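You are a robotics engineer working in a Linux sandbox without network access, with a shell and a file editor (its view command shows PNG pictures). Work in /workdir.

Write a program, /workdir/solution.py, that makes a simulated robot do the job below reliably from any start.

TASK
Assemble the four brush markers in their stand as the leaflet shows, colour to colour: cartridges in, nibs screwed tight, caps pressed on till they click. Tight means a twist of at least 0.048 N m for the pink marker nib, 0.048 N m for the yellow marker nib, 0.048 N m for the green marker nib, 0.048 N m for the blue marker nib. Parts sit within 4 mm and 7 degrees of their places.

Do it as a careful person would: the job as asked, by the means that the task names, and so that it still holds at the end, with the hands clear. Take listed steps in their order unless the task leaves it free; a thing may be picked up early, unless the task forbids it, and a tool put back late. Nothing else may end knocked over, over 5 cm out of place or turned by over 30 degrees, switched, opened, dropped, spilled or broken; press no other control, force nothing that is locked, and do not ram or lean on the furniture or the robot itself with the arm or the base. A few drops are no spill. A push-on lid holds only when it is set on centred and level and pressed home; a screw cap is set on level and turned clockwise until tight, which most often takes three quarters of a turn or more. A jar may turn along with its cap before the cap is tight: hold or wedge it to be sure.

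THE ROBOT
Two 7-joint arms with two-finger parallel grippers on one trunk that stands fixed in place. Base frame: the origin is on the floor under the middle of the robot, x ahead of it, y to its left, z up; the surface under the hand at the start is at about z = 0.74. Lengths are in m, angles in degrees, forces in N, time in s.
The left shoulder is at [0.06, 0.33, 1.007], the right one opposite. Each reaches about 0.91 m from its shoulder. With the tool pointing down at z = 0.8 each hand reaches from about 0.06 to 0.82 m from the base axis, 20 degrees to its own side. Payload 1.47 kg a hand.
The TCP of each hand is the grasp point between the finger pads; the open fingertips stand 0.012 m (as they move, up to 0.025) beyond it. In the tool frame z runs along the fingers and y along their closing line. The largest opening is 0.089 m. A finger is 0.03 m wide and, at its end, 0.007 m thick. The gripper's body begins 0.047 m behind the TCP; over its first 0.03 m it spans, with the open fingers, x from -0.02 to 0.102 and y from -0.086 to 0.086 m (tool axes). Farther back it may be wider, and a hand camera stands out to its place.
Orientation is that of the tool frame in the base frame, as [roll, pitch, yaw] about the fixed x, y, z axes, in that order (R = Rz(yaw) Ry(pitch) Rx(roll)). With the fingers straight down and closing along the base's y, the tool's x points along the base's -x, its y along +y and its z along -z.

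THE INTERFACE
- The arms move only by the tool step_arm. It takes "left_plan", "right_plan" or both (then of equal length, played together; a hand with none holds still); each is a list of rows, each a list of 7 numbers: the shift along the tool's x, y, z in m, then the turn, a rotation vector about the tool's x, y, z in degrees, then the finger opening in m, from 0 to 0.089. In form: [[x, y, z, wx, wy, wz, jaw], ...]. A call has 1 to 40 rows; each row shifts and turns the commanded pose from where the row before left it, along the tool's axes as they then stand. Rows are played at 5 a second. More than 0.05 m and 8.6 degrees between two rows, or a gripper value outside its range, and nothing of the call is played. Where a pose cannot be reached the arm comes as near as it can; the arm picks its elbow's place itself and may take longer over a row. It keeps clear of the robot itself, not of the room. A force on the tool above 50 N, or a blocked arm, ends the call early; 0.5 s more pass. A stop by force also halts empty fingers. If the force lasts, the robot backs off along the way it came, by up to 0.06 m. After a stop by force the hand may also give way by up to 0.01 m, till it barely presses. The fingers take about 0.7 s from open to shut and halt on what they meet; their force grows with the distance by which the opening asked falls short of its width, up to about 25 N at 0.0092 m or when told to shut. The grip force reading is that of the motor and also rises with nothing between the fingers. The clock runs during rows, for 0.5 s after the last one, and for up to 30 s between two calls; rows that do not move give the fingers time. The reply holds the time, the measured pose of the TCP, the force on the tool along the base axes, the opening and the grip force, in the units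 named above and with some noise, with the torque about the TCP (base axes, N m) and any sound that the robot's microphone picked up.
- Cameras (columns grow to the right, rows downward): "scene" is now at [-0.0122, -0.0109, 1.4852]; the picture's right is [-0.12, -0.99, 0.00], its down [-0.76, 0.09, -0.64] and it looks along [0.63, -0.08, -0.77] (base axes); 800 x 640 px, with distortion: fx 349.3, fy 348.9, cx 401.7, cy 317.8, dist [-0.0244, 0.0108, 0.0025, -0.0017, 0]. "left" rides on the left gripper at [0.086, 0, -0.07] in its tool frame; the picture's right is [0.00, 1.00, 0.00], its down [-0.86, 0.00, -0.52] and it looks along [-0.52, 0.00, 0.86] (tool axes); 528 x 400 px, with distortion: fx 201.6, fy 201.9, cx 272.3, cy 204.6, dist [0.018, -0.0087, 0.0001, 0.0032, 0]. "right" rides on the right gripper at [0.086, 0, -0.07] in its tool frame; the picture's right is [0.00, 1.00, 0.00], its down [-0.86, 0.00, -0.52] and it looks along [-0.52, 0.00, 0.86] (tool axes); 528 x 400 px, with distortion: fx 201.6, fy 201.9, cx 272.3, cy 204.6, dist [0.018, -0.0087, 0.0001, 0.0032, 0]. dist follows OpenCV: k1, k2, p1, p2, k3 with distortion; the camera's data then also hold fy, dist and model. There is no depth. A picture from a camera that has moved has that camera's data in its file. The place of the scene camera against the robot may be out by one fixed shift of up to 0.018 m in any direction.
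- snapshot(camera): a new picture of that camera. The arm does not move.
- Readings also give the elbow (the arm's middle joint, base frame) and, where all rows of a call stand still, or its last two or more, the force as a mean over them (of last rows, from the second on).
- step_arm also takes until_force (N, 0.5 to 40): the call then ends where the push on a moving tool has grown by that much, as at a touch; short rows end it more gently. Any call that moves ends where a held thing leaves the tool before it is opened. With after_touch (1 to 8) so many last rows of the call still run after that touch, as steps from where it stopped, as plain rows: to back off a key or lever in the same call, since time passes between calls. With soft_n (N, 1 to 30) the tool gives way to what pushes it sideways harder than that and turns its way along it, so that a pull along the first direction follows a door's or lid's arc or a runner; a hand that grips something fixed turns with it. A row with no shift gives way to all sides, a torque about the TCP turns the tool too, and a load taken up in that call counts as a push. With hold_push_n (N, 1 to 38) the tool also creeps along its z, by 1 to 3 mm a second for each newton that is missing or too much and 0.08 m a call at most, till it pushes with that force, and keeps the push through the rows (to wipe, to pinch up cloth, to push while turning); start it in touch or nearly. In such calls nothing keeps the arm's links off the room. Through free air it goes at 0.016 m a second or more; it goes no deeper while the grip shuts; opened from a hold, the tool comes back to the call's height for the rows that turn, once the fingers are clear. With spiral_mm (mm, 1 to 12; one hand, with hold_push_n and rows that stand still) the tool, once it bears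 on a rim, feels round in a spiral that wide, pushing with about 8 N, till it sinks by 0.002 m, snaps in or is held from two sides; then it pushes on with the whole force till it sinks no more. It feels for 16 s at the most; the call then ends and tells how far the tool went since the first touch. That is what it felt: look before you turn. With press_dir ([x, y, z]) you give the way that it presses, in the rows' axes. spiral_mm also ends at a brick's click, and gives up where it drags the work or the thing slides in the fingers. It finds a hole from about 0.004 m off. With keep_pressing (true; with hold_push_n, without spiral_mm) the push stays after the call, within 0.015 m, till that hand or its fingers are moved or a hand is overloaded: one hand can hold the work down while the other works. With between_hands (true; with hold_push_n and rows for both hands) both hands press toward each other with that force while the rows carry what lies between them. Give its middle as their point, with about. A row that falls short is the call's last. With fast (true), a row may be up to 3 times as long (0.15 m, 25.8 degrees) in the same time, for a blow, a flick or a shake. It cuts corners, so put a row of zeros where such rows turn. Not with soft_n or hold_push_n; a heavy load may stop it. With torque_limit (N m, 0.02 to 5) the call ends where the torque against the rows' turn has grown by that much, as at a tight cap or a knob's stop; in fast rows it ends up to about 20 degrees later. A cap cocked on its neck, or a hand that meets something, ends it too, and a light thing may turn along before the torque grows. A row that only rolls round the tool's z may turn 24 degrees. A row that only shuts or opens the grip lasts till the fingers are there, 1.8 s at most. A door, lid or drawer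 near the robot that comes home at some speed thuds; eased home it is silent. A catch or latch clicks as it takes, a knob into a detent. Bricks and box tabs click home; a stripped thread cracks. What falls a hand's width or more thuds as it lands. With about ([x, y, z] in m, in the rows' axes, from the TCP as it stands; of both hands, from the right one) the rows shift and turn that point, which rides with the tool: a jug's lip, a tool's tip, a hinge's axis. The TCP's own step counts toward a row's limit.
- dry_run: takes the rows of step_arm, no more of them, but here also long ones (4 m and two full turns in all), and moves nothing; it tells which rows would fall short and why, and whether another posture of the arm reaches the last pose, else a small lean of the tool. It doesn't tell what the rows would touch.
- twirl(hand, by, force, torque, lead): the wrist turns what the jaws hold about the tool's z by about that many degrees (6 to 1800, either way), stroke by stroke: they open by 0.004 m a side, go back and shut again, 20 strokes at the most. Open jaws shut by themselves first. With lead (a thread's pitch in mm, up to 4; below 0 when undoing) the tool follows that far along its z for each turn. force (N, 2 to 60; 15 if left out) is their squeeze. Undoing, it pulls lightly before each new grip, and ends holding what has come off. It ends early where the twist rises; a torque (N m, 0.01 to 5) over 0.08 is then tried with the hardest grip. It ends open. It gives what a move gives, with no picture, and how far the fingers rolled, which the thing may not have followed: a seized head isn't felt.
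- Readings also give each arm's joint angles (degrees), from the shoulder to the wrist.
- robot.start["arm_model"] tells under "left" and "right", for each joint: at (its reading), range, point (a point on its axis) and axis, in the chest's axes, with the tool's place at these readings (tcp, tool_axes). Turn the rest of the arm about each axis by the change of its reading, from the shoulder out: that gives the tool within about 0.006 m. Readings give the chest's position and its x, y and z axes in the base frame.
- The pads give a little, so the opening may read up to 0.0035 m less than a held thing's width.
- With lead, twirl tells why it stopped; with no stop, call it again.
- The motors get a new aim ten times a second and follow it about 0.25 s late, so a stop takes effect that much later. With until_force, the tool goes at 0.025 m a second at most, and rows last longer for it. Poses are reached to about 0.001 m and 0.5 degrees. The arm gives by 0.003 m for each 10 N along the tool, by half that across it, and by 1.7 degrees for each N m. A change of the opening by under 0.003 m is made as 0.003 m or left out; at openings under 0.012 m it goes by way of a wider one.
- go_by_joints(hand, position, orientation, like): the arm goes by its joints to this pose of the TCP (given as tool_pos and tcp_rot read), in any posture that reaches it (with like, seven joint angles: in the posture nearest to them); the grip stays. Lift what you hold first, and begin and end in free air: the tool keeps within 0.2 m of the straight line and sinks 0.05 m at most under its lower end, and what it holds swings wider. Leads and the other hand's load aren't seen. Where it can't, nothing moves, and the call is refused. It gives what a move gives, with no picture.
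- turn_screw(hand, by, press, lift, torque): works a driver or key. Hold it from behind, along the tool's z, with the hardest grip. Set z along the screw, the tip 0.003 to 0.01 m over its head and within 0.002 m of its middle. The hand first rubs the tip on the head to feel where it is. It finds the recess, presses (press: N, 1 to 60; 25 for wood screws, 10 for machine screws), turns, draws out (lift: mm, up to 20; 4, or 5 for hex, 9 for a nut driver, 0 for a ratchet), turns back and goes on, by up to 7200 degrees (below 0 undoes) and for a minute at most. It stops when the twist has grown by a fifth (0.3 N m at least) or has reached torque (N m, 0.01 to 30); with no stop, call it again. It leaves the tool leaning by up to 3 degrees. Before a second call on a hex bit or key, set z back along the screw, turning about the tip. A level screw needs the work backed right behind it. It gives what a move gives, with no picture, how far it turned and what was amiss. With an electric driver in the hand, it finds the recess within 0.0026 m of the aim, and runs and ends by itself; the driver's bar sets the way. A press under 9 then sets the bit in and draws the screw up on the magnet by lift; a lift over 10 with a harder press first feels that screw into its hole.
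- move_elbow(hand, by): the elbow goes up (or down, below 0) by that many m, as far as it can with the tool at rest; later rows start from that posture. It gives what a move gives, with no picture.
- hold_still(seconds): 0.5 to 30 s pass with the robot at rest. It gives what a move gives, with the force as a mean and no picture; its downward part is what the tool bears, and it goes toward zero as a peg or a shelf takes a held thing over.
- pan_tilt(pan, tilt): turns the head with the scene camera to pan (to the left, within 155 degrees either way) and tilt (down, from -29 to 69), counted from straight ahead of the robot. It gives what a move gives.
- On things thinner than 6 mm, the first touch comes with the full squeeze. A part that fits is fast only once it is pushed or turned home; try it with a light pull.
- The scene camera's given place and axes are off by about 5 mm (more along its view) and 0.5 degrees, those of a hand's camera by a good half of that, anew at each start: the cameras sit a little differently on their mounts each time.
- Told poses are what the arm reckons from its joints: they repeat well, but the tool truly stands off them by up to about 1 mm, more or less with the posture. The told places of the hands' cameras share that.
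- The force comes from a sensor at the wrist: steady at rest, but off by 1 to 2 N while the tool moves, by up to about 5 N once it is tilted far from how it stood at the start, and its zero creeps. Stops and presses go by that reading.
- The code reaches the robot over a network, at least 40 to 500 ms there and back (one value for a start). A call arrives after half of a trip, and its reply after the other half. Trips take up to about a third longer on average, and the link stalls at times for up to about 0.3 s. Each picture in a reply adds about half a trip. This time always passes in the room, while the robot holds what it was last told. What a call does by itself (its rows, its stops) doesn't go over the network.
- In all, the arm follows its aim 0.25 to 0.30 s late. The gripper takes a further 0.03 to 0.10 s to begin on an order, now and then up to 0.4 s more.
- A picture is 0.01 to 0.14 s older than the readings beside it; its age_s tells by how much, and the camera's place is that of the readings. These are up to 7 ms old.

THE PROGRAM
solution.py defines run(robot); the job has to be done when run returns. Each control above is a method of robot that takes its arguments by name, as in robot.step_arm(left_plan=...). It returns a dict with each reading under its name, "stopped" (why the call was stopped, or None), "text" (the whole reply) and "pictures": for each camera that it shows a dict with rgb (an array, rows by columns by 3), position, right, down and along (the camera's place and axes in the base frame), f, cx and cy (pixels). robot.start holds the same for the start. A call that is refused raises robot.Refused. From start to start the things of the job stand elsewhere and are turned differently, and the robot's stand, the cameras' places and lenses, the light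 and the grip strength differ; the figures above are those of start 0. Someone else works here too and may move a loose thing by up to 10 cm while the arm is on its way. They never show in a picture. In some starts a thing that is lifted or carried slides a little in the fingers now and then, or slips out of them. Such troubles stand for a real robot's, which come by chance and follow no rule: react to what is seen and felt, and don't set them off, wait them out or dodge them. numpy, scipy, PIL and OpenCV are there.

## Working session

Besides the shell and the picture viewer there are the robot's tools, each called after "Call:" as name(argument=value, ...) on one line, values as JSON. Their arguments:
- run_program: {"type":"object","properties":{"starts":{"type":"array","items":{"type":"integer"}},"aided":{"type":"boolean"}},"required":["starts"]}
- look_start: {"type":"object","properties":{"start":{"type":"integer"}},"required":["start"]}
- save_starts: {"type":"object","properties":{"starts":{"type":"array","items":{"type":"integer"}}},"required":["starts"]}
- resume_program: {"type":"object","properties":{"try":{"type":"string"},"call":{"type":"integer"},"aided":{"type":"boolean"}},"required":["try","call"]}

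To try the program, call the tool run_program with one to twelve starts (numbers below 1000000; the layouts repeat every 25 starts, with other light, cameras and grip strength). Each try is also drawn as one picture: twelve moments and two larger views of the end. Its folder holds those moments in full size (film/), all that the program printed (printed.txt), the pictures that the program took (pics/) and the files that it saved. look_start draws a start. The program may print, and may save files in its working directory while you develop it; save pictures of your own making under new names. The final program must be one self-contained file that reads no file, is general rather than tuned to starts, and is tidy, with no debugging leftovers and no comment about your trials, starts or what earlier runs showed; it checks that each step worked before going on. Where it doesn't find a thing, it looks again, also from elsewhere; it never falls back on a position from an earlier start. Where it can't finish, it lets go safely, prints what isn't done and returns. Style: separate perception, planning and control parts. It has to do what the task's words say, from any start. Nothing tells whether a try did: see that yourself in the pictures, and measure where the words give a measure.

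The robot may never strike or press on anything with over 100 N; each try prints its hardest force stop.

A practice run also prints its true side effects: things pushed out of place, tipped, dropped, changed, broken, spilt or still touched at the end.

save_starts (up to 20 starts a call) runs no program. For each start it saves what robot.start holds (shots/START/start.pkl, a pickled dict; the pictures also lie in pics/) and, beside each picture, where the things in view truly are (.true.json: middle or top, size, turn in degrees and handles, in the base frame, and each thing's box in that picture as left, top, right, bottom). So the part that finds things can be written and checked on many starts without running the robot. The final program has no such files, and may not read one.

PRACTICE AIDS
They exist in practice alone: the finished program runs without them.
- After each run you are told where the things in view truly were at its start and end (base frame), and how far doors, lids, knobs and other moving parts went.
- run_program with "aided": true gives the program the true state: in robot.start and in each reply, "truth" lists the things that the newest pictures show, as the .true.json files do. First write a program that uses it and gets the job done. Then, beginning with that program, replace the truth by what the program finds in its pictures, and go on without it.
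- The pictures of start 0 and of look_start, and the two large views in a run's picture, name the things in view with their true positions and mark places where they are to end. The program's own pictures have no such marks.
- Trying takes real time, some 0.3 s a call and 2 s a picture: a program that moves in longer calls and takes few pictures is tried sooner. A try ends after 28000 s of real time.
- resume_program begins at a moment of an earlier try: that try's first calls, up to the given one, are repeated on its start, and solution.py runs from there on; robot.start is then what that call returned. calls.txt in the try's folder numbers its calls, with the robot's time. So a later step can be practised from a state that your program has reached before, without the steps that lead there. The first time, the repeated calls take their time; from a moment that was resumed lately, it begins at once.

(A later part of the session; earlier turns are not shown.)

```bash
cd /workdir && cat src/30_planning.py
```

```text
# =============================================================================
# Planning
# =============================================================================

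FAR = 0.04               # clearances are not measured beyond this
TRAVEL_CLEARANCE = 0.015
LINK_SLACK = 0.01        # the links keep this much more room than the hand
BASELINE = 0.08          # between the two views of a look
RELEASE_GAP = 9 * MM     # the fingers open by this much to let go


class Chain:
    """Kinematics of one arm; every method works on many postures at once."""

    SEEDS = np.array([[0, 10, 0, 80, 0, 40, 0], [0, 30, 0, 110, 0, -40, 0],
                      [-20, 30, 30, 120, -110, 85, 0], [20, 30, -30, 120, 110, 85, 0],
                      [20, 30, 30, 120, -110, 85, 0], [-20, 30, -30, 120, 110, 85, 0]], float)

    def __init__(self, start, hand):
        model = start["arm_model"][hand]
        chest = make_pose(start["chest position"], np.array(start["chest axes"]).T)
        self.zero, self.range = np.array(model["at"]), np.array(model["range"])
        self.points = transform(chest, np.array(model["point"]))
        self.axes = unit(np.array(model["axis"]) @ chest[:3, :3].T)
        tool_axes = np.array(model["tool_axes"])
        self.tool = chest @ make_pose(model["tcp"], frame(tool_axes[2], tool_axes[0]))
        self.skews = np.cross(np.eye(3), self.axes[:, None])
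        self.shoulder = self.points[0]

    def forward(self, q):
        """The tool's pose, and a point on the axis of each joint with that axis."""
        angles = np.radians(np.atleast_2d(q) - self.zero)[:, :, None, None]
        turns = np.eye(3) + np.sin(angles) * self.skews + (1 - np.cos(angles)) * (self.skews @ self.skews)
        axes, offset = np.broadcast_to(np.eye(3), (len(turns), 3, 3)), 0.0
        points, directions = [], []
        for i in range(7):
            points.append(axes @ self.points[i] + offset)
            directions.append(axes @ self.axes[i])
            axes = axes @ turns[:, i]
            offset = points[i] - axes @ self.points[i]
        return make_pose(offset, axes) @ self.tool, np.stack(points, 1), np.stack(directions, 1)

    def refine(self, poses, q):
        """Postures near q that reach the poses, and whether they do.

        Six joints set the TCP and the direction of the fingers; the last one then sets the roll.
        """
        q = np.array(np.broadcast_to(q, (len(poses), 7)), float)
        low, high = self.range[:, 0] + 4, self.range[:, 1] - 4
        active = np.arange(len(q))
        for _ in range(40):
            tool, points, axes = self.forward(q[active])
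            goal = poses[active]
            error = np.concatenate([goal[:, :3, 3] - tool[:, :3, 3],
                                    0.2 * (goal[:, :3, 2] - tool[:, :3, 2])], axis=1)
            off = np.linalg.norm(error, axis=1) > 0.2 * MM
            active = active[off]
            if not len(active):
                break
            tool, points, axes = tool[off], points[off, :6], axes[off, :6]
            jacobian = np.concatenate([np.cross(axes, tool[:, None, :3, 3] - points),
                                       0.2 * np.cross(axes, tool[:, None, :3, 2])], axis=2)
            normal = jacobian @ jacobian.transpose(0, 2, 1) + 2e-4 * np.eye(6)
            step = np.degrees(np.linalg.solve(normal, jacobian @ error[off, :, None])[..., 0])
            step *= np.minimum(1, 20 / (np.abs(step).max(axis=1, keepdims=True) + 1e-9))
            q[active, :6] = np.clip(q[active, :6] + step, low[:6], high[:6])
        tool, _, axes = self.forward(q)
        have, want = tool[:, :3, 0], poses[:, :3, 0]
        roll = np.degrees(np.arctan2(dot(np.cross(have, want), axes[:, 6]), dot(have, want)))
        q[:, 6] = (q[:, 6] + roll + 180) % 360 - 180
        reached = (q[:, 6] > low[6]) & (q[:, 6] < high[6])
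        reached[active] = False
        return q, reached

    def postures(self, poses, current):
        """Postures from several seeds that reach the poses, with the index of the pose of each."""
        seeds = np.tile(np.vstack([self.SEEDS, current]), (len(poses), 1, 1))
        wrists = poses[:, :3, 3] - 0.25 * poses[:, :3, 2] - self.shoulder
        seeds[:, :-1, 0] += azimuth_of(wrists)[:, None] * self.axes[0, 2]
        index = np.repeat(np.arange(len(poses)), seeds.shape[1])
        q, reached = self.refine(poses[index], seeds.reshape(-1, 7))
        return q[reached], index[reached]

    def strain(self, q):
        """How unhandy postures are: near a joint's limit, stretched out or with the elbow low."""
        room = np.minimum(q - self.range[:, 0], self.range[:, 1] - q)
        _, points, _ = self.forward(q)
        stretch = np.linalg.norm(points[:, 4] - self.shoulder, axis=1)
        return (np.sum(np.clip(1 - room / 20, 0, 1) ** 2, axis=1) * 3 + np.clip((stretch - 0.60) / 0.03, 0, None) ** 2
                + np.clip((self.shoulder[2] + 0.1 - points[:, 3, 2]) / 0.1, 0, None) ** 2)

    def links(self, q):
        """The tool's pose, and balls that cover the arm up to the hand: their centres and radii."""
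        tool, points, axes = self.forward(q)
        shoulder, upper, elbow, wrist, flange = (points[:, i] for i in (0, 2, 3, 4, 6))
        bend = wrist + axes[:, 4] * dot(elbow - wrist, axes[:, 4])[:, None] * 0.75
        housing = flange - 0.1 * tool[:, :3, 2]
        spans = [(shoulder, upper, 0.075), (elbow, bend, 0.07), (bend, wrist, 0.055), (housing, flange, 0.047)]
        centres = [a + (b - a) * k for a, b, _ in spans for k in (0, 0.25, 0.5, 0.75, 1)] + [wrist]
        radii = [radius for _, _, radius in spans for _ in range(5)] + [0.065]
        return tool, np.stack(centres, axis=1), np.array(radii)

    def solids(self, q, jaw):
        tool, centres, radii = self.links(q)
        return [Ball(c, r) for c, r in zip(centres[0], radii)] + [b.placed(tool[0]) for b in hand_boxes(jaw)]


def clearance(solids, points, radii=0.0):
    """For each set of points (n, m, 3), the least distance of balls round them from the solids."""
    flat = points.reshape(-1, 3)
    radii = np.broadcast_to(radii, points.shape[:-1]).ravel()
    least = np.full(len(flat), FAR)
    low, high, reach = flat.min(axis=0), flat.max(axis=0), radii.max() + FAR
    squares = dot(flat, flat)
    for solid in solids:
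        centre, limit = solid.centre, solid.bound + reach
        if np.linalg.norm(centre - np.clip(centre, low, high)) < limit:
            near = np.flatnonzero(squares - 2 * flat @ centre < limit ** 2 - centre @ centre)
            least[near] = np.minimum(least[near], solid.distance(flat[near]) - radii[near])
    return least.reshape(points.shape[:-1]).min(axis=-1)


@functools.lru_cache(maxsize=64)
def hand_points(jaw, fine):
    """Points on the hand's surface; fine ones lie close enough to miss no stud or nib tip."""
    boxes = hand_boxes(jaw)
    spacings = [4 * MM] * 2 + [6 * MM] * 2 + [9 * MM] * 4 + [16 * MM] * 2 + [22 * MM] * 4
    return np.vstack([box.skin(spacing if fine else 28 * MM) for box, spacing in zip(boxes, spacings)])


def hand_clearance(solids, poses, jaw, fine=True):
    return clearance(solids, transform(poses, hand_points(round(jaw, 3), fine)))


def load_clearance(solids, poses, load):
    """Clearance of a part that is given in the tool frame."""
    stations = np.linspace(0, load.kind.length, 7)
    return clearance(solids, transform(poses, load.at(stations)), load.kind.radius_at(stations))


def holding(load, part, closings):
    """Tool poses that put a load, given in the tool frame, where a part is, for directions of the closing line."""
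    axes = frame(part.axis, closings) @ frame(load.axis, [0, 1, 0]).T
    return make_pose(part.foot - axes @ load.foot, axes)


def holdings(load, part, spacing=10):
    """Such poses all round the part, beginning with a level closing line, in which the fingers don't point up."""
    level = frame(part.axis, np.cross(part.axis, UP) if part.is_lying else [1, 0, 0])
    poses = holding(load, part, heading(np.arange(0, 360, spacing)) @ level.T)
    return poses[poses[:, 2, 2] < 0.05]


def gripped(part, angle, station, overhang):
    """A part in the tool frame: at an angle to the fingers, which reach by the overhang beyond a station of it."""
    axis = np.array([np.sin(np.radians(angle)), 0, -np.cos(np.radians(angle))])
    return replace(part, foot=UP * (fingertip(2 * part.kind.radius) - overhang) - axis * station, axis=axis)


def contact_length(load):
    x, _, z = load.at(np.arange(MM / 2, load.kind.shank, MM)).T
    depth = fingertip(2 * load.kind.radius) - z
    return np.sum((np.abs(x) < PAD_HALF_WIDTH - MM) & (depth > MM) & (depth < PAD_LENGTH - MM)) * MM


def grasps(part, angles):
    """Ways to hold a part, as (cost, load), the cheapest first. The angles are given in order of preference."""
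    radius, found = part.kind.radius, []
    overhangs = [(0.52 * radius, 0), (0.38 * radius, 0.7), (0.25 * radius, 1.8)] if part.is_lying else [(9 * MM, 0)]
    for (rank, angle), (overhang, cost) in itertools.product(enumerate(angles), overhangs):
        for station in np.arange(0, part.kind.shank + 8 * MM, 4 * MM):
            load = gripped(part, angle, station, overhang)
            contact = contact_length(load)
            if contact > 9 * MM:
                off_pad = max(0.0, 12 * MM - station) + max(0.0, station - part.kind.shank + 6 * MM)
                found.append((0.3 * rank + cost + max(0.0, 26 * MM - contact) / (8 * MM) + off_pad / (20 * MM), load))
    return sorted(found, key=lambda grasp: grasp[0])


def lookouts(poses):
    """From a load that hangs over its place: two poses, drawn back and to either side, that show the place."""
    across = unit(poses[..., :3, 1] * [1, 1, 0])
    return [shifted(poses, side * 45 * MM * across + 30 * MM * np.cross(across, UP)) for side in (-1, 1)]


def turned_about(poses, point, angle):
    """Poses turned about the upright line through a point."""
    return make_pose(point, turn(UP * angle)) @ make_pose(-point) @ poses


def tightness(room):
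    """The cost of having only so much room round the hand; infinite where it is too little."""
    return np.where(room > 1.5 * MM, 2.5 * np.clip(1 - room / (7 * MM), 0, 1) ** 2, np.inf)


@dataclass(eq=False)
class Reach:
    """A way for the arm to work at a pose: it travels to a posture above it and sinks from there."""
    pose: np.ndarray
    posture: np.ndarray
    rise: float
    above: np.ndarray
    cost: float
    load: Part = None           # what the fingers hold at the pose, in the tool frame
    jaw: float = JAW_OPEN       # their opening as they come down round it
    stroke: float = 0.0         # how far the hand can turn it, either way from the pose


class Planner:
    """Plans for one arm in the world as it is known, with the other arm at rest."""

    def __init__(self, chain, posture, world, other_arm, failed_picks=()):
        self.chain, self.posture, self.world, self.failed_picks = chain, posture, world, failed_picks
        self.ground, self.things = world.ground(), world.things() + other_arm
        self.solids = self.ground + self.things

    # --- Postures and routes

    def arm_clearance(self, q, jaw, load=None):
        tool, centres, radii = self.chain.links(q)
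        room = np.minimum(clearance(self.solids, centres[:, 2:], radii[2:]),
                          hand_clearance(self.solids, tool, jaw, fine=False))
        return room if load is None else np.minimum(room, load_clearance(self.solids, tool, load))

    def best_reach(self, poses, costs, rise=0.0, others=(), origin=None):
        """The cheapest way to one of the poses that also reaches it risen, and its like in each of the others."""
        origin = self.posture if origin is None else origin
        usable = np.flatnonzero(np.isfinite(costs))
        if not len(usable):
            return None
        q, index = self.chain.postures(poses[usable], origin)
        if not len(q):
            return None
        index = usable[index]
        strain, room, good = np.zeros(len(q)), np.full(len(q), FAR), np.ones(len(q), bool)
        for goals in (poses, *others, shifted(poses, rise * UP)):
            there, reached = self.chain.refine(goals[index], q)
            way = np.linalg.inv(poses[index]) @ goals[index]
            allowed = 12 + 400 * np.linalg.norm(way[:, :3, 3], axis=1) + 1.3 * np.degrees(Rotation.from_matrix(way[:, :3, :3]).magnitude())
            good &= reached & (np.abs(there - q).max(axis=1) < allowed)
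            _, centres, radii = self.chain.links(there)
            room = np.minimum(room, clearance(self.solids, centres[:, 2:], radii[2:]))
            strain = np.maximum(strain, self.chain.strain(there))
        total = costs[index] + strain + np.linalg.norm(there - origin, axis=1) / 200 + 2 * np.clip(1 - room / 0.025, 0, 1)
        total[~good | (room < LINK_SLACK)] = np.inf
        best = np.argmin(total)
        return Reach(poses[index[best]], q[best], rise, there[best], total[best]) if np.isfinite(total[best]) else None

    def leg_is_free(self, start, end, jaw, load, ends):
        """Whether the straight way between two postures is clear; a load also keeps near the line of the ends."""
        steps = int(np.abs(end - start).max() / 2.5) + 2
        q = start + np.linspace(0, 1, steps)[:, None] * (end - start)
        places = self.chain.forward(q)[0][:, :3, 3]
        if load is not None:
            line = (ends[1] - ends[0])[:2]
            along = np.clip((places - ends[0])[:, :2] @ line / (line @ line + 1e-9), 0, 1)
            if np.linalg.norm((places - ends[0])[:, :2] - np.outer(along, line), axis=1).max() > 0.1:
                return False
        from_ends = np.linalg.norm(places[:, None] - ends, axis=2).min(axis=1)
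        needed = np.minimum(TRAVEL_CLEARANCE, 3 * MM + 0.3 * from_ends)
        return all(np.all(self.arm_clearance(q[k::3], jaw, load) > needed[k::3]) for k in range(min(3, steps)))

    def route(self, goal, jaw, load=None):
        """Postures that lead to the goal posture by straight legs, or None."""
        ends = np.array([self.posture, goal])
        tools = self.chain.forward(ends)[0]
        places = tools[:, :3, 3]

        def is_free(stops):
            stops = [self.posture, *stops]
            return all(self.leg_is_free(a, b, jaw, load, places) for a, b in zip(stops, stops[1:]))

        def raised(share, rise, inward):
            """A posture on the way that has the tool over the straight line, raised and drawn in."""
            q = self.posture + share * (goal - self.posture)
            tool = self.chain.forward(q)[0]
            place = places[0] + share * (places[1] - places[0])
            tool[0, :3, 3] = place + rise * UP + inward * unit(self.chain.shoulder - place)
            q_new, reached = self.chain.refine(tool, q)
            return q_new[0] if reached[0] and abs(q_new[0, 6] - q[6]) < 90 else None

        if is_free([goal]):
            return [goal]
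        for shares in ([0.5], [0.15, 0.85], [0, 0.5, 1], [0, 0.25, 0.5, 0.75, 1]):
            for rise, inward in itertools.product((0.03, 0.07, 0.12, 0.18), (0, 0.05, 0.09)):
                stops = [raised(share, rise, inward) for share in shares]
                if all(q is not None for q in stops) and is_free(stops + [goal]):
                    return stops + [goal]
        return None

    # --- Work

    def park(self, side):
        poses = make_pose([0.33, 0.52 * side, 1.03], leaning(side * np.array([20.0]), np.array([10.0])))
        return self.best_reach(poses, np.zeros(1))

    def look(self, target, distance, slant, azimuth=None):
        """A reach for the first of two views of a target; the second lies a baseline along the tool's y."""
        azimuth = azimuth_of(target - self.chain.shoulder) if azimuth is None else azimuth
        turns, leans, backs = (g.ravel() for g in np.meshgrid([0, -25, 25, -60, 60], [0, -15, 15, 30], [0, 0.04]))
        axes = leaning(azimuth + turns, slant + 14 + leans)
        sights = np.outer(distance + backs, unit([-0.25, 0, 1])) + [0, BASELINE / 2, 0]
        firsts = make_pose(target - np.einsum("nij,nj->ni", axes, CAMERA_POSE[:3, 3] + sights), axes)
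        seconds = shifted(firsts, BASELINE * axes[:, :, 1])
        room = np.minimum(*(hand_clearance(self.solids, poses, JAW_OPEN, fine=False) for poses in (firsts, seconds)))
        costs = np.abs(turns) / 40 + np.abs(leans) / 10 + backs / 0.04
        return self.best_reach(firsts, np.where(room > TRAVEL_CLEARANCE + 3 * MM, costs, np.inf), others=[seconds])

    def picking(self, part, load):
        """A reach that brings the open fingers round a loose part so that they take it as that load."""
        poses = holdings(load, part, 15)
        poses = poses[hand_clearance(self.ground, poses, 2 * part.kind.radius + 12 * MM, fine=False) > 1.2 * MM]
        if not len(poses):
            return None
        jaws = 2 * part.kind.radius + np.array([14, 10, 7]) * MM
        costs = np.array([tightness(hand_clearance(self.things, poses, jaw))
                          + np.where(hand_clearance(self.ground, poses, jaw) > 1.2 * MM, 0, np.inf) for jaw in jaws])
        rise = 0.07 if part.is_lying else 0.1
        reach = self.best_reach(poses, costs.min(axis=0) + 3 * np.abs(poses[:, 2, 1]) + self.regret(poses), rise)
        return reach and replace(reach, load=load, jaw=jaws[np.argmin(costs[:, np.argmin(np.abs(poses - reach.pose).sum(axis=(1, 2)))])])

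    def regret(self, poses):
        """The cost of poses for being like ones at which a pick has failed."""
        return sum(2.0 * ((np.linalg.norm(poses[:, :3, 3] - failed[:3, 3], axis=1) < 5 * MM)
                          & (np.abs(poses[:, :3, :3] - failed[:3, :3]).max(axis=(1, 2)) < 0.15)) for failed in self.failed_picks)

    def release_costs(self, poses, load):
        jaws = 2 * load.kind.radius + np.array([0, RELEASE_GAP])
        return tightness(np.minimum(*(hand_clearance(self.solids, poses, jaw) for jaw in jaws)))

    def placing(self, load, step, origin=None):
        """A reach that brings a load to where the step ends, from a height at which the hand can look aside."""
        foot = self.world.stand.hole(load.colour) + UP * (step.end - HOLE_DEPTH)
        poses = holdings(load, replace(load, foot=foot, axis=UP))
        poses = poses[dot(poses[:, :3, 2], foot - self.chain.shoulder) > -0.05]
        if not len(poses):
            return None
        rise = max([step.mouth] + [marker.kind.length for marker in self.world.markers()]) + 14 * MM - step.end
        asides = lookouts(shifted(poses, UP * rise))
        costs = self.release_costs(poses, load)
        costs[np.minimum(*(hand_clearance(self.solids, aside, 0.02, fine=False) for aside in asides)) < 6 * MM] = np.inf
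        reach = self.best_reach(poses, costs, rise, asides, origin)
        return reach and replace(reach, load=load)

    def laying(self, load, origin=None):
        """A reach that lays a load on a free, handy patch of the ground."""
        world, kind = self.world, load.kind
        corners = np.vstack([thing.solid().skin(1.0) for thing in (world.stand, *world.boards)])
        low, high = corners.min(axis=0) + 0.04, corners.max(axis=0) - 0.04
        parts = []
        for x, y in itertools.product(np.arange(low[0], high[0], 0.02), np.arange(low[1], high[1], 0.02)):
            away = np.array([x, y, TABLE_Z]) - self.chain.shoulder
            if abs(np.linalg.norm(away[:2]) - 0.5) < 0.17:
                level = world.level_at([x, y, 0])
                for axis in heading(azimuth_of(away) + np.array([0, -50, 50, -100, 100])):
                    parts.append(replace(load, foot=np.array([x, y, level + kind.radius]) - axis * kind.length / 2, axis=axis))
        spines = np.array([part.at(np.linspace(0, kind.length, 5)) for part in parts]).reshape(-1, 5, 3)
        if not len(spines):
            return None
        room = clearance(self.things, spines, kind.radius)
        flat = clearance(self.ground, spines, kind.radius) > -MM / 2
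        best = [parts[k] for k in np.argsort(-room, kind="stable") if flat[k] and room[k] > 12 * MM]
        best = [part for part in best if np.ptp([world.level_at(point) for point in circle(kind.length / 2 + 0.01, 0, 8) + part.middle]) < MM]
        poses = [holdings(load, part, 180) for part in best[:40]]
        if not sum(map(len, poses)):
            return None
        poses = np.concatenate(poses)
        costs = tightness(hand_clearance(self.things, poses, 2 * kind.radius + RELEASE_GAP))
        costs[hand_clearance(self.ground, shifted(poses, 3 * MM * UP), 2 * kind.radius, fine=False) < 0] = np.inf
        reach = self.best_reach(poses, costs, 0.07, origin=origin)
        return reach and replace(reach, load=load)

    def transfer(self, part, angles, putting):
        """The best pick of a part after which putting(load, origin) finds a way on; or None."""
        best, least = None, np.inf
        for cost, load in grasps(part, angles):
            if cost + 1.5 >= least:
                break
            pick = self.picking(part, load)
            put = pick and cost + pick.cost < least and putting(load, pick.above)
            if put and cost + pick.cost + put.cost < least:
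                least = cost + pick.cost + put.cost
                best = replace(pick, cost=least)
        return best

    def fetching(self, part, step):
        angles = (82, 74, 88, 66, 58, 50) if part.is_lying else (35, 45, 25, 55, 65)
        return self.transfer(part, angles, lambda load, origin: self.placing(load, step, origin))

    def clearing(self, part):
        """The best pick of a part that is only to be laid down elsewhere."""
        angles = (90, 105, 75, 120, 60, 135, 45) if part.is_lying else (45, 55) if part.tilt < 90 else (135, 125)
        return self.transfer(part, angles, self.laying)

    def steadying(self, marker):
        """A reach that takes a marker's barrel from the side, just above the stand."""
        options = []
        for cost, angle in enumerate((85, 78)):
            load = gripped(marker, angle, 45 * MM, 7 * MM)
            poses = holdings(load, marker)
            poses = poses[dot(poses[:, :3, 2], marker.foot - self.chain.shoulder) > 0]
            jaw = 2 * marker.kind.radius + 14 * MM
            reach = self.best_reach(poses, cost + tightness(hand_clearance(self.solids, poses, jaw)), 0.125)
            options += [replace(reach, load=load, jaw=jaw)] if reach else []
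        return min(options, key=lambda reach: reach.cost, default=None)

    def screwing(self, nib):
        """A reach that takes a nib from above in the middle of a stroke; the hand leans where it must."""
        best, jaw = None, 2 * NIB.radius + RELEASE_GAP
        for cost, angle, stroke in sorted((a / 12 + (72 - s) / 20, a, s) for a in (0, 12, 24, 36) for s in (72, 48, 30)):
            if best and best.cost < cost + 1:
                break
            load = gripped(nib, angle, 14 * MM + PAD_HALF_WIDTH * np.sin(np.radians(angle)), 9 * MM)
            poses = holdings(load, nib, 6)
            room = hand_clearance(self.solids, shifted(poses, -5.5 * MM * UP), jaw)
            room = ndimage.minimum_filter1d(room, stroke // 3 + 1, mode="wrap")[::3]
            ends = [turned_about(poses[::3], nib.foot, side * stroke) for side in (-1, 1)]
            reach = self.best_reach(poses[::3], cost + tightness(room), 0.075, ends)
            if reach and (best is None or reach.cost < best.cost):
                best = replace(reach, load=load, jaw=jaw, stroke=stroke)
        return best
```

```bash
cd /workdir && sed -n 1,340p src/20_perception.py
```

```text
# =============================================================================
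# Perception
# =============================================================================

TABLE_CHROMA = np.array([-0.15, 0.0, -0.11])    # log of red, green and blue over green, in white light


def camera_pose(picture):
    return make_pose(picture["position"], frame(picture["along"], picture["right"]))


class View:
    """A white-balanced picture with the pose of its camera."""

    def __init__(self, picture, pose, gains=1.0):
        self.pose, self.origin = pose, pose[:3, 3]
        self.rgb = picture["rgb"].astype(np.float32) * np.float32(gains)
        self.focus = np.array([picture["f"], picture.get("fy", picture["f"])])
        self.middle = np.array([picture["cx"], picture["cy"]]) - 0.5
        self.distortion = np.array(picture.get("dist", np.zeros(5)), float)
        self.clear = np.ones(self.rgb.shape[:2], np.uint8)    # zero where the robot's own hand is in the way
        self.maps = {}

    def project(self, points):
        local = (points - self.origin) @ self.pose[:3, :3]
        depth = np.maximum(local[..., 2], 0.01)
        x, y = np.clip(local[..., 0] / depth, -2, 2), np.clip(local[..., 1] / depth, -2, 2)
        k1, k2, p1, p2, k3 = self.distortion
        r2 = x * x + y * y
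        radial = 1 + r2 * (k1 + np.minimum(r2, 3) * (k2 + r2 * k3))
        bent = np.stack([x * radial + 2 * p1 * x * y + p2 * (r2 + 2 * x * x),
                         y * radial + 2 * p2 * x * y + p1 * (r2 + 2 * y * y)], axis=-1)
        return bent * self.focus + self.middle

    def on_plane(self, pixels, height):
        """Where the rays through the pixels meet a level plane."""
        straight = (np.reshape(pixels, (-1, 1, 2)) - self.middle) / self.focus
        straight = cv2.undistortPoints(straight, np.eye(3), self.distortion).reshape(-1, 2)
        rays = np.column_stack([straight, np.ones(len(straight))]) @ self.pose[:3, :3].T
        return self.origin + rays * ((height - self.origin[2]) / np.minimum(rays[:, 2:], -1e-3))

    def chroma(self):
        """Log of red over green and of blue over green, which shade does not change."""
        logs = np.log(cv2.GaussianBlur(self.rgb, (0, 0), 0.6) + 5)
        return logs[..., 0] - logs[..., 1], logs[..., 2] - logs[..., 1]

    def redness(self):
        return cv2.GaussianBlur(self.chroma[0], (0, 0), 0.8)


def sample(image, pixels):
    """Bilinear values of an image at pixels of any shape; zero outside it."""
    return ndimage.map_coordinates(image, [pixels[..., 1], pixels[..., 0]], order=1, output=np.float32)


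def white_balance(picture):
    """Gains that give the table top, the greenest large surface in view, its own colour."""
    small = cv2.resize(picture["rgb"], None, fx=0.25, fy=0.25, interpolation=cv2.INTER_AREA).reshape(-1, 3)
    small = small[(small.min(axis=1) > 35) & (small.max(axis=1) < 240)]
    logs = np.log(small.astype(float))
    logs -= logs[:, 1:2]
    greenness = -logs[:, 0] - 0.3 * logs[:, 2]
    low, high = np.percentile(greenness, [88, 97])
    return np.exp(TABLE_CHROMA - np.median(logs[(greenness >= low) & (greenness <= high)], axis=0))


# --- Fitting the outline of a rigid body to edges ----------------------------

def circle(radius, height=0.0, count=32):
    return heading(np.arange(count) * 360 / count) * radius + UP * height


def outline(view, pieces, spacing=1.5):
    """Points round the silhouette of convex pieces, each given by its corners, with outward image normals."""
    hulls = []
    for corners in pieces:
        pixels = view.project(corners)
        order = cv2.convexHull(pixels.astype(np.float32), returnPoints=False).ravel()
        sides = np.roll(pixels[order], -1, axis=0) - pixels[order]
        lengths = np.linalg.norm(sides, axis=1) + 1e-9
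        hulls.append((corners[order], pixels[order], sides[:, ::-1] * [1, -1] / lengths[:, None], lengths))
    all_points, all_normals = [], []
    for hull in hulls:
        corners, _, normals, lengths = hull
        ends = np.cumsum(lengths)
        steps = np.arange(spacing / 2, ends[-1], max(spacing, ends[-1] / 400))
        side = np.searchsorted(ends, steps)
        back = ((ends[side] - steps) / lengths[side])[:, None]
        points = corners[side] * back + np.roll(corners, -1, axis=0)[side] * (1 - back)
        beyond = view.project(points) + normals[side]
        outer = np.ones(len(points), bool)
        for other in hulls:
            if other is not hull:
                outer &= (beyond @ other[2].T - dot(other[1], other[2])).max(axis=1) > 0.3
        all_points.append(points[outer])
        all_normals.append(normals[side][outer])
    return np.vstack(all_points), np.vstack(all_normals)


def find_edges(image, pixels, normals, reach):
    """Offset along each normal at which the image falls most steeply, and by how much per pixel."""
    offsets = np.arange(-reach - 1, reach + 1.01, 0.5)
    profiles = sample(image, pixels[:, None] + offsets[:, None] * normals[:, None])
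    falls = ndimage.convolve1d(profiles[:, :-2] - profiles[:, 2:], [0.25, 0.5, 0.25], axis=1, mode="nearest")
    offsets = offsets[1:-1]
    best = 1 + np.argmax((falls * np.exp(-0.5 * (offsets / (1.3 * reach)) ** 2))[:, 1:-1], axis=1)
    before, peak, after = (falls[np.arange(len(best)), best + k] for k in (-1, 0, 1))
    between = 0.5 * (after - before) / np.maximum(2 * peak - before - after, 1e-6)
    return offsets[best] + 0.5 * np.clip(between, -1, 1), np.where(np.abs(between) <= 1, peak, 0)


@dataclass(eq=False)
class Fit:
    pose: np.ndarray
    found: int      # points of the outline at which an edge lies
    expected: int   # points of the outline that are in view

    @property
    def support(self):
        return self.found / max(self.expected, 1)


def fit_outline(views, body, pose, spread, reaches=(5, 3, 2, 2)):
    """Move a body from a guessed pose until its outline lies on edges in the views.

    The spread says how far the guess may be out: three shifts in mm and three turns, in the body's axes.
    Blur makes all edges seem a little too far in or out; that is fitted along with the pose.
    """
    scale = np.array([MM] * 3 + [np.radians(1)] * 3)
    stiffness = 1 / np.array([*spread, 0.3]) ** 2
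    moved = np.zeros(7)
    for reach in reaches:
        slopes, offsets, expected = [], [], 0
        for view in views:
            points, normals = outline(view, [transform(pose, piece) for piece in body.pieces])
            local = (points - pose[:3, 3]) @ pose[:3, :3]
            pixels = view.project(points)
            seen = body.shows(view, local, pixels, normals) & (sample(view.clear, pixels) > 0.99)
            points, normals, local, pixels = points[seen], normals[seen], local[seen], pixels[seen]
            offset, fall = find_edges(body.image(view), pixels, normals, reach)
            real = body.is_edge(view, pixels + offset[:, None] * normals, normals, fall)
            nudged = view.project(points[:, None] + 1e-4 * pose[:3, :3].T)
            push = dot(nudged - pixels[:, None], normals[:, None]) / 1e-4
            slope = np.column_stack([np.hstack([push, np.cross(local, push)]) * scale, np.ones(len(push))])
            slopes.append(slope[real])
            offsets.append(offset[real])
            expected += len(points)
        slopes, offsets = np.vstack(slopes), np.concatenate(offsets) - moved[6]
        step = np.zeros(7)
        for tolerance in (reach, reach / 2, reach / 3, reach / 4):
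            weights = 1 / (1 + ((offsets - slopes @ step) / tolerance) ** 2) ** 2
            step = np.linalg.solve(slopes.T @ (slopes * weights[:, None]) + np.diag(stiffness),
                                   slopes.T @ (offsets * weights) - stiffness * moved)
        pose = pose @ make_pose(step[:3] * MM, turn(step[3:6]))
        moved += step
    return Fit(pose, int(np.sum(np.abs(offsets - slopes @ step) < 0.9)), expected)


class Body:
    """What fit_outline needs: convex pieces, and a mix of red, green and blue that is high on them."""
    pieces, mix, least_fall = (), (0, 0, 0), 5

    def image(self, view):
        if self.mix not in view.maps:
            view.maps[self.mix] = view.rgb @ np.float32(self.mix)
        return view.maps[self.mix]

    def shows(self, view, points, pixels, normals):
        return np.ones(len(points), bool)

    def is_edge(self, view, pixels, normals, falls):
        return falls > self.least_fall


class Holes(Body):
    """The stand's holes, at the lower rim of their chamfer."""
    mix, least_fall = (-1, 0, 0.4), 8

    def __init__(self, middles):
        self.pieces = [circle(HOLE_RADIUS, -1.5 * MM) + middle for middle in middles]


class OnTable(Body):
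    """A pale or wooden thing, which is redder than the table round it."""
    least_fall = 0.012

    def __init__(self, corners):
        self.pieces = [corners]

    def image(self, view):
        return view.redness

    def is_edge(self, view, pixels, normals, falls):
        return (falls > self.least_fall) & (sample(surface(view, "table"), pixels + 3 * normals) > 0.5)


class Fingers(Body):
    """The open fingers in the frame of the hand's camera as it should sit."""
    mix, least_fall = (-0.33, -0.34, -0.33), 10

    def __init__(self, width):
        self.corner = np.array([0, width / 2, fingertip(width)])
        layers = [((15.1, -14.1), (0.0, 1.0), (-0.3, -39)), ((16.1, -14.1), (2.0, 6.7), (-1.7, -39))]
        self.pieces = [transform(np.linalg.inv(CAMERA_POSE),
                                 (self.corner + np.array(list(itertools.product(*layer))) * MM) * [1, side, 1])
                       for layer in layers for side in (-1, 1)]

    def shows(self, view, points, pixels, normals):
        points = transform(CAMERA_POSE, points)
        points[:, 1] = np.abs(points[:, 1])
        x, y, z = (points - self.corner).T / MM
        pad_without_corners = (y < 0.01) & (z > -30) & ((np.abs(x) < 11) | (z < -5))
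        return pad_without_corners | ((y > 2.6) & (z > -17))


def find_camera_mount(pictures, width):
    """The true pose of a hand's camera in the tool frame, from where it sees the fingers; or None."""
    views, fingers = [View(picture, CAMERA_POSE) for picture in pictures], Fingers(width)
    rough = fit_outline(views, fingers, CAMERA_POSE, [8, 8, 8, 0.01, 0.01, 0.01], (16, 10, 5, 3))
    fit = fit_outline(views, fingers, rough.pose, [3, 3, 3, 0.3, 0.3, 0.3], (3, 2, 2))
    return CAMERA_POSE @ np.linalg.inv(fit.pose) @ CAMERA_POSE if fit.support > 0.6 else None


def hull_mask(view, pieces, margin):
    """The pixels that convex pieces cover, with a margin in pixels."""
    mask = np.zeros(view.clear.shape, np.uint8)
    for corners in pieces:
        cv2.fillConvexPoly(mask, cv2.convexHull(np.int32(view.project(corners) * 8)), 1, shift=3)
    return cv2.dilate(mask, cv2.getStructuringElement(cv2.MORPH_ELLIPSE, (2 * margin + 1,) * 2)) > 0


def hand_view(picture, tool, mount, gains, width):
    """A view of a hand's camera, with the hand itself masked out."""
    view = View(picture, tool @ mount, gains)
    hide_hand(view, tool, width)
    return view


def hide_hand(view, tool, width):
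    boxes = [box for pair in finger_boxes(width) for box in pair] + [PALM]
    view.clear[hull_mask(view, [box.placed(tool).skin(1.0) for box in boxes], 2)] = 0


# --- Parts -------------------------------------------------------------------

# For each colour: a mix that is high on it and about nought on the room, and the
# limits a * red chroma + b * blue chroma > c within which a pixel counts as of that colour.
PAINTS = {
    "pink": ((0.35, -1.0, 0.65), [(1, 0, 0.22), (-0.3, 1, 0.0)]),
    "yellow": ((0.25, 0.55, -1.1), [(0, -1, 0.47), (-1.6, -1, 0.3), (1, 0, -0.15)]),
    "green": ((-0.9, 0.9, -0.1), [(-1, 0, 0.29), (0.3, -1, 0.1)]),
    "blue": ((-0.4, -0.6, 1.0), [(0, 1, 0.18), (-1, 0, -0.06)]),
}
LYING_LEVELS = np.array([0, 10, 20, 38]) * MM
STANDING_LEVELS = np.array([0, 5, 10, 15, 20, 38]) * MM
SOCKET_DEPTH = 17 * MM


def paint(view, colour):
    """For each pixel, from 0 to 1, how surely it is of the colour."""
    if colour not in view.maps:
        red, blue = view.chroma
        margin = np.minimum.reduce([a * red + b * blue - c for a, b, c in PAINTS[colour][1]])
        view.maps[colour] = np.clip(0.5 + margin / 0.12, 0, 1).astype(np.float32)
    return view.maps[colour]


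def blobs(mask, least_area):
    """The pixels (column, row) of each connected patch."""
    _, labels, stats, _ = cv2.connectedComponentsWithStats(np.uint8(mask))
    return [np.argwhere(labels[y:y + h, x:x + w] == k)[:, ::-1] + (x, y)
            for k, (x, y, w, h, area) in enumerate(stats) if k and area >= least_area]


class PartBody(Body):
    """A part, with its middle as the origin and its axis as z. So much of its foot may be sunk out of sight."""

    def __init__(self, kind, colour, sunk=0.0):
        self.kind, self.colour, self.sunk, self.mix = kind, colour, sunk, PAINTS[colour][0]
        self.pieces = [np.vstack([circle(r0, max(s0, sunk)), circle(r1, s1)]) - UP * kind.length / 2
                       for s0, s1, r0, r1 in kind.sections]

    def is_painted(self, stations):
        return self.kind.is_coloured(stations, 0.7 * MM) & (stations > self.sunk + MM if self.sunk else True)

    def shows(self, view, points, pixels, normals):
        return self.is_painted(points[:, 2] + self.kind.length / 2)

    def is_edge(self, view, pixels, normals, falls):
        inside, outside = (sample(paint(view, self.colour), pixels + k * normals) for k in (-1.3, 2.5))
        return (falls > 4) & (inside > 0.3) & (outside < 0.6)

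    def agreement(self, views, middles, axes):
        """For many poses: the share of points inside that have the colour, and that of points just outside."""
        kind = self.kind
        stations = np.linspace(self.sunk + 2 * MM, kind.length - 3 * MM, 11)
        stations = stations[self.is_painted(stations)]
        radii = kind.radius_at(stations)[:, None]
        centres = middles[:, None] + (stations - kind.length / 2)[:, None] * axes[:, None]
        sums = np.zeros((2, 2, len(middles)))
        for view in views:
            sight = unit(middles - view.origin)
            across = unit(np.cross(axes, sight) + 1e-9)
            along = np.cross(sight, across)
            end_on = np.abs(dot(axes, sight))[:, None]
            inner = [centres + k * radii * across[:, None] for k in (-0.65, 0, 0.65)]
            outer = [centres + k * (radii + 3 * MM) * across[:, None] for k in (-1, 1)]
            for end, sign in ((0, -1), (kind.length, 1)):
                beyond = middles + (end - kind.length / 2) * axes + sign * along * (kind.radius_at(end) * end_on + 3 * MM)
                outer += [beyond[:, None]] * 3
            for row, points in enumerate((inner, outer)):
                pixels = np.rint(view.project(np.hstack(points))).astype(int)
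                columns, rows = np.moveaxis(np.clip(pixels, 0, np.array(view.clear.shape[::-1]) - 1), -1, 0)
                seen = view.clear[rows, columns] * (pixels[..., 0] == columns) * (pixels[..., 1] == rows)
                sums[row] += (paint(view, self.colour)[rows, columns] * seen).sum(axis=1), seen.sum(axis=1)
        least_seen = 1.6 * len(stations) * min(len(views), 2)
        return sums[0, 0] / np.maximum(sums[0, 1], least_seen), sums[1, 0] / np.maximum(sums[1, 1], 1)


def slices_of(part, sunk=0.0):
    """The part cut at its band: the corners of each slice, its middle station, and whether it has the part's colour."""
    kind, pose = part.kind, make_pose(part.foot, frame(part.axis, part.axis[[1, 2, 0]] * [1, -1, 1] + 1e-3))
    cuts = np.unique(np.clip([*kind.sections[:, :2].ravel(), *kind.bands.ravel()], sunk, None))
    for low, high in zip(cuts, cuts[1:]):
        corners = np.vstack([circle(kind.radius_at(low + 1e-6), low), circle(kind.radius_at(high - 1e-6), high)])
        middle = (low + high) / 2
        yield transform(pose, corners), middle, bool(kind.is_coloured(middle))


def part_mask(view, part, margin):
    return hull_mask(view, [corners for corners, _, _ in slices_of(part)], margin)


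@dataclass(eq=False)
class Sighting:
    part: Part
    gain: float         # the pixels of its colour that it explains, less those that it calls for in vain
    quality: float      # up to 1: the share of it that has its colour, less that of its surroundings
```

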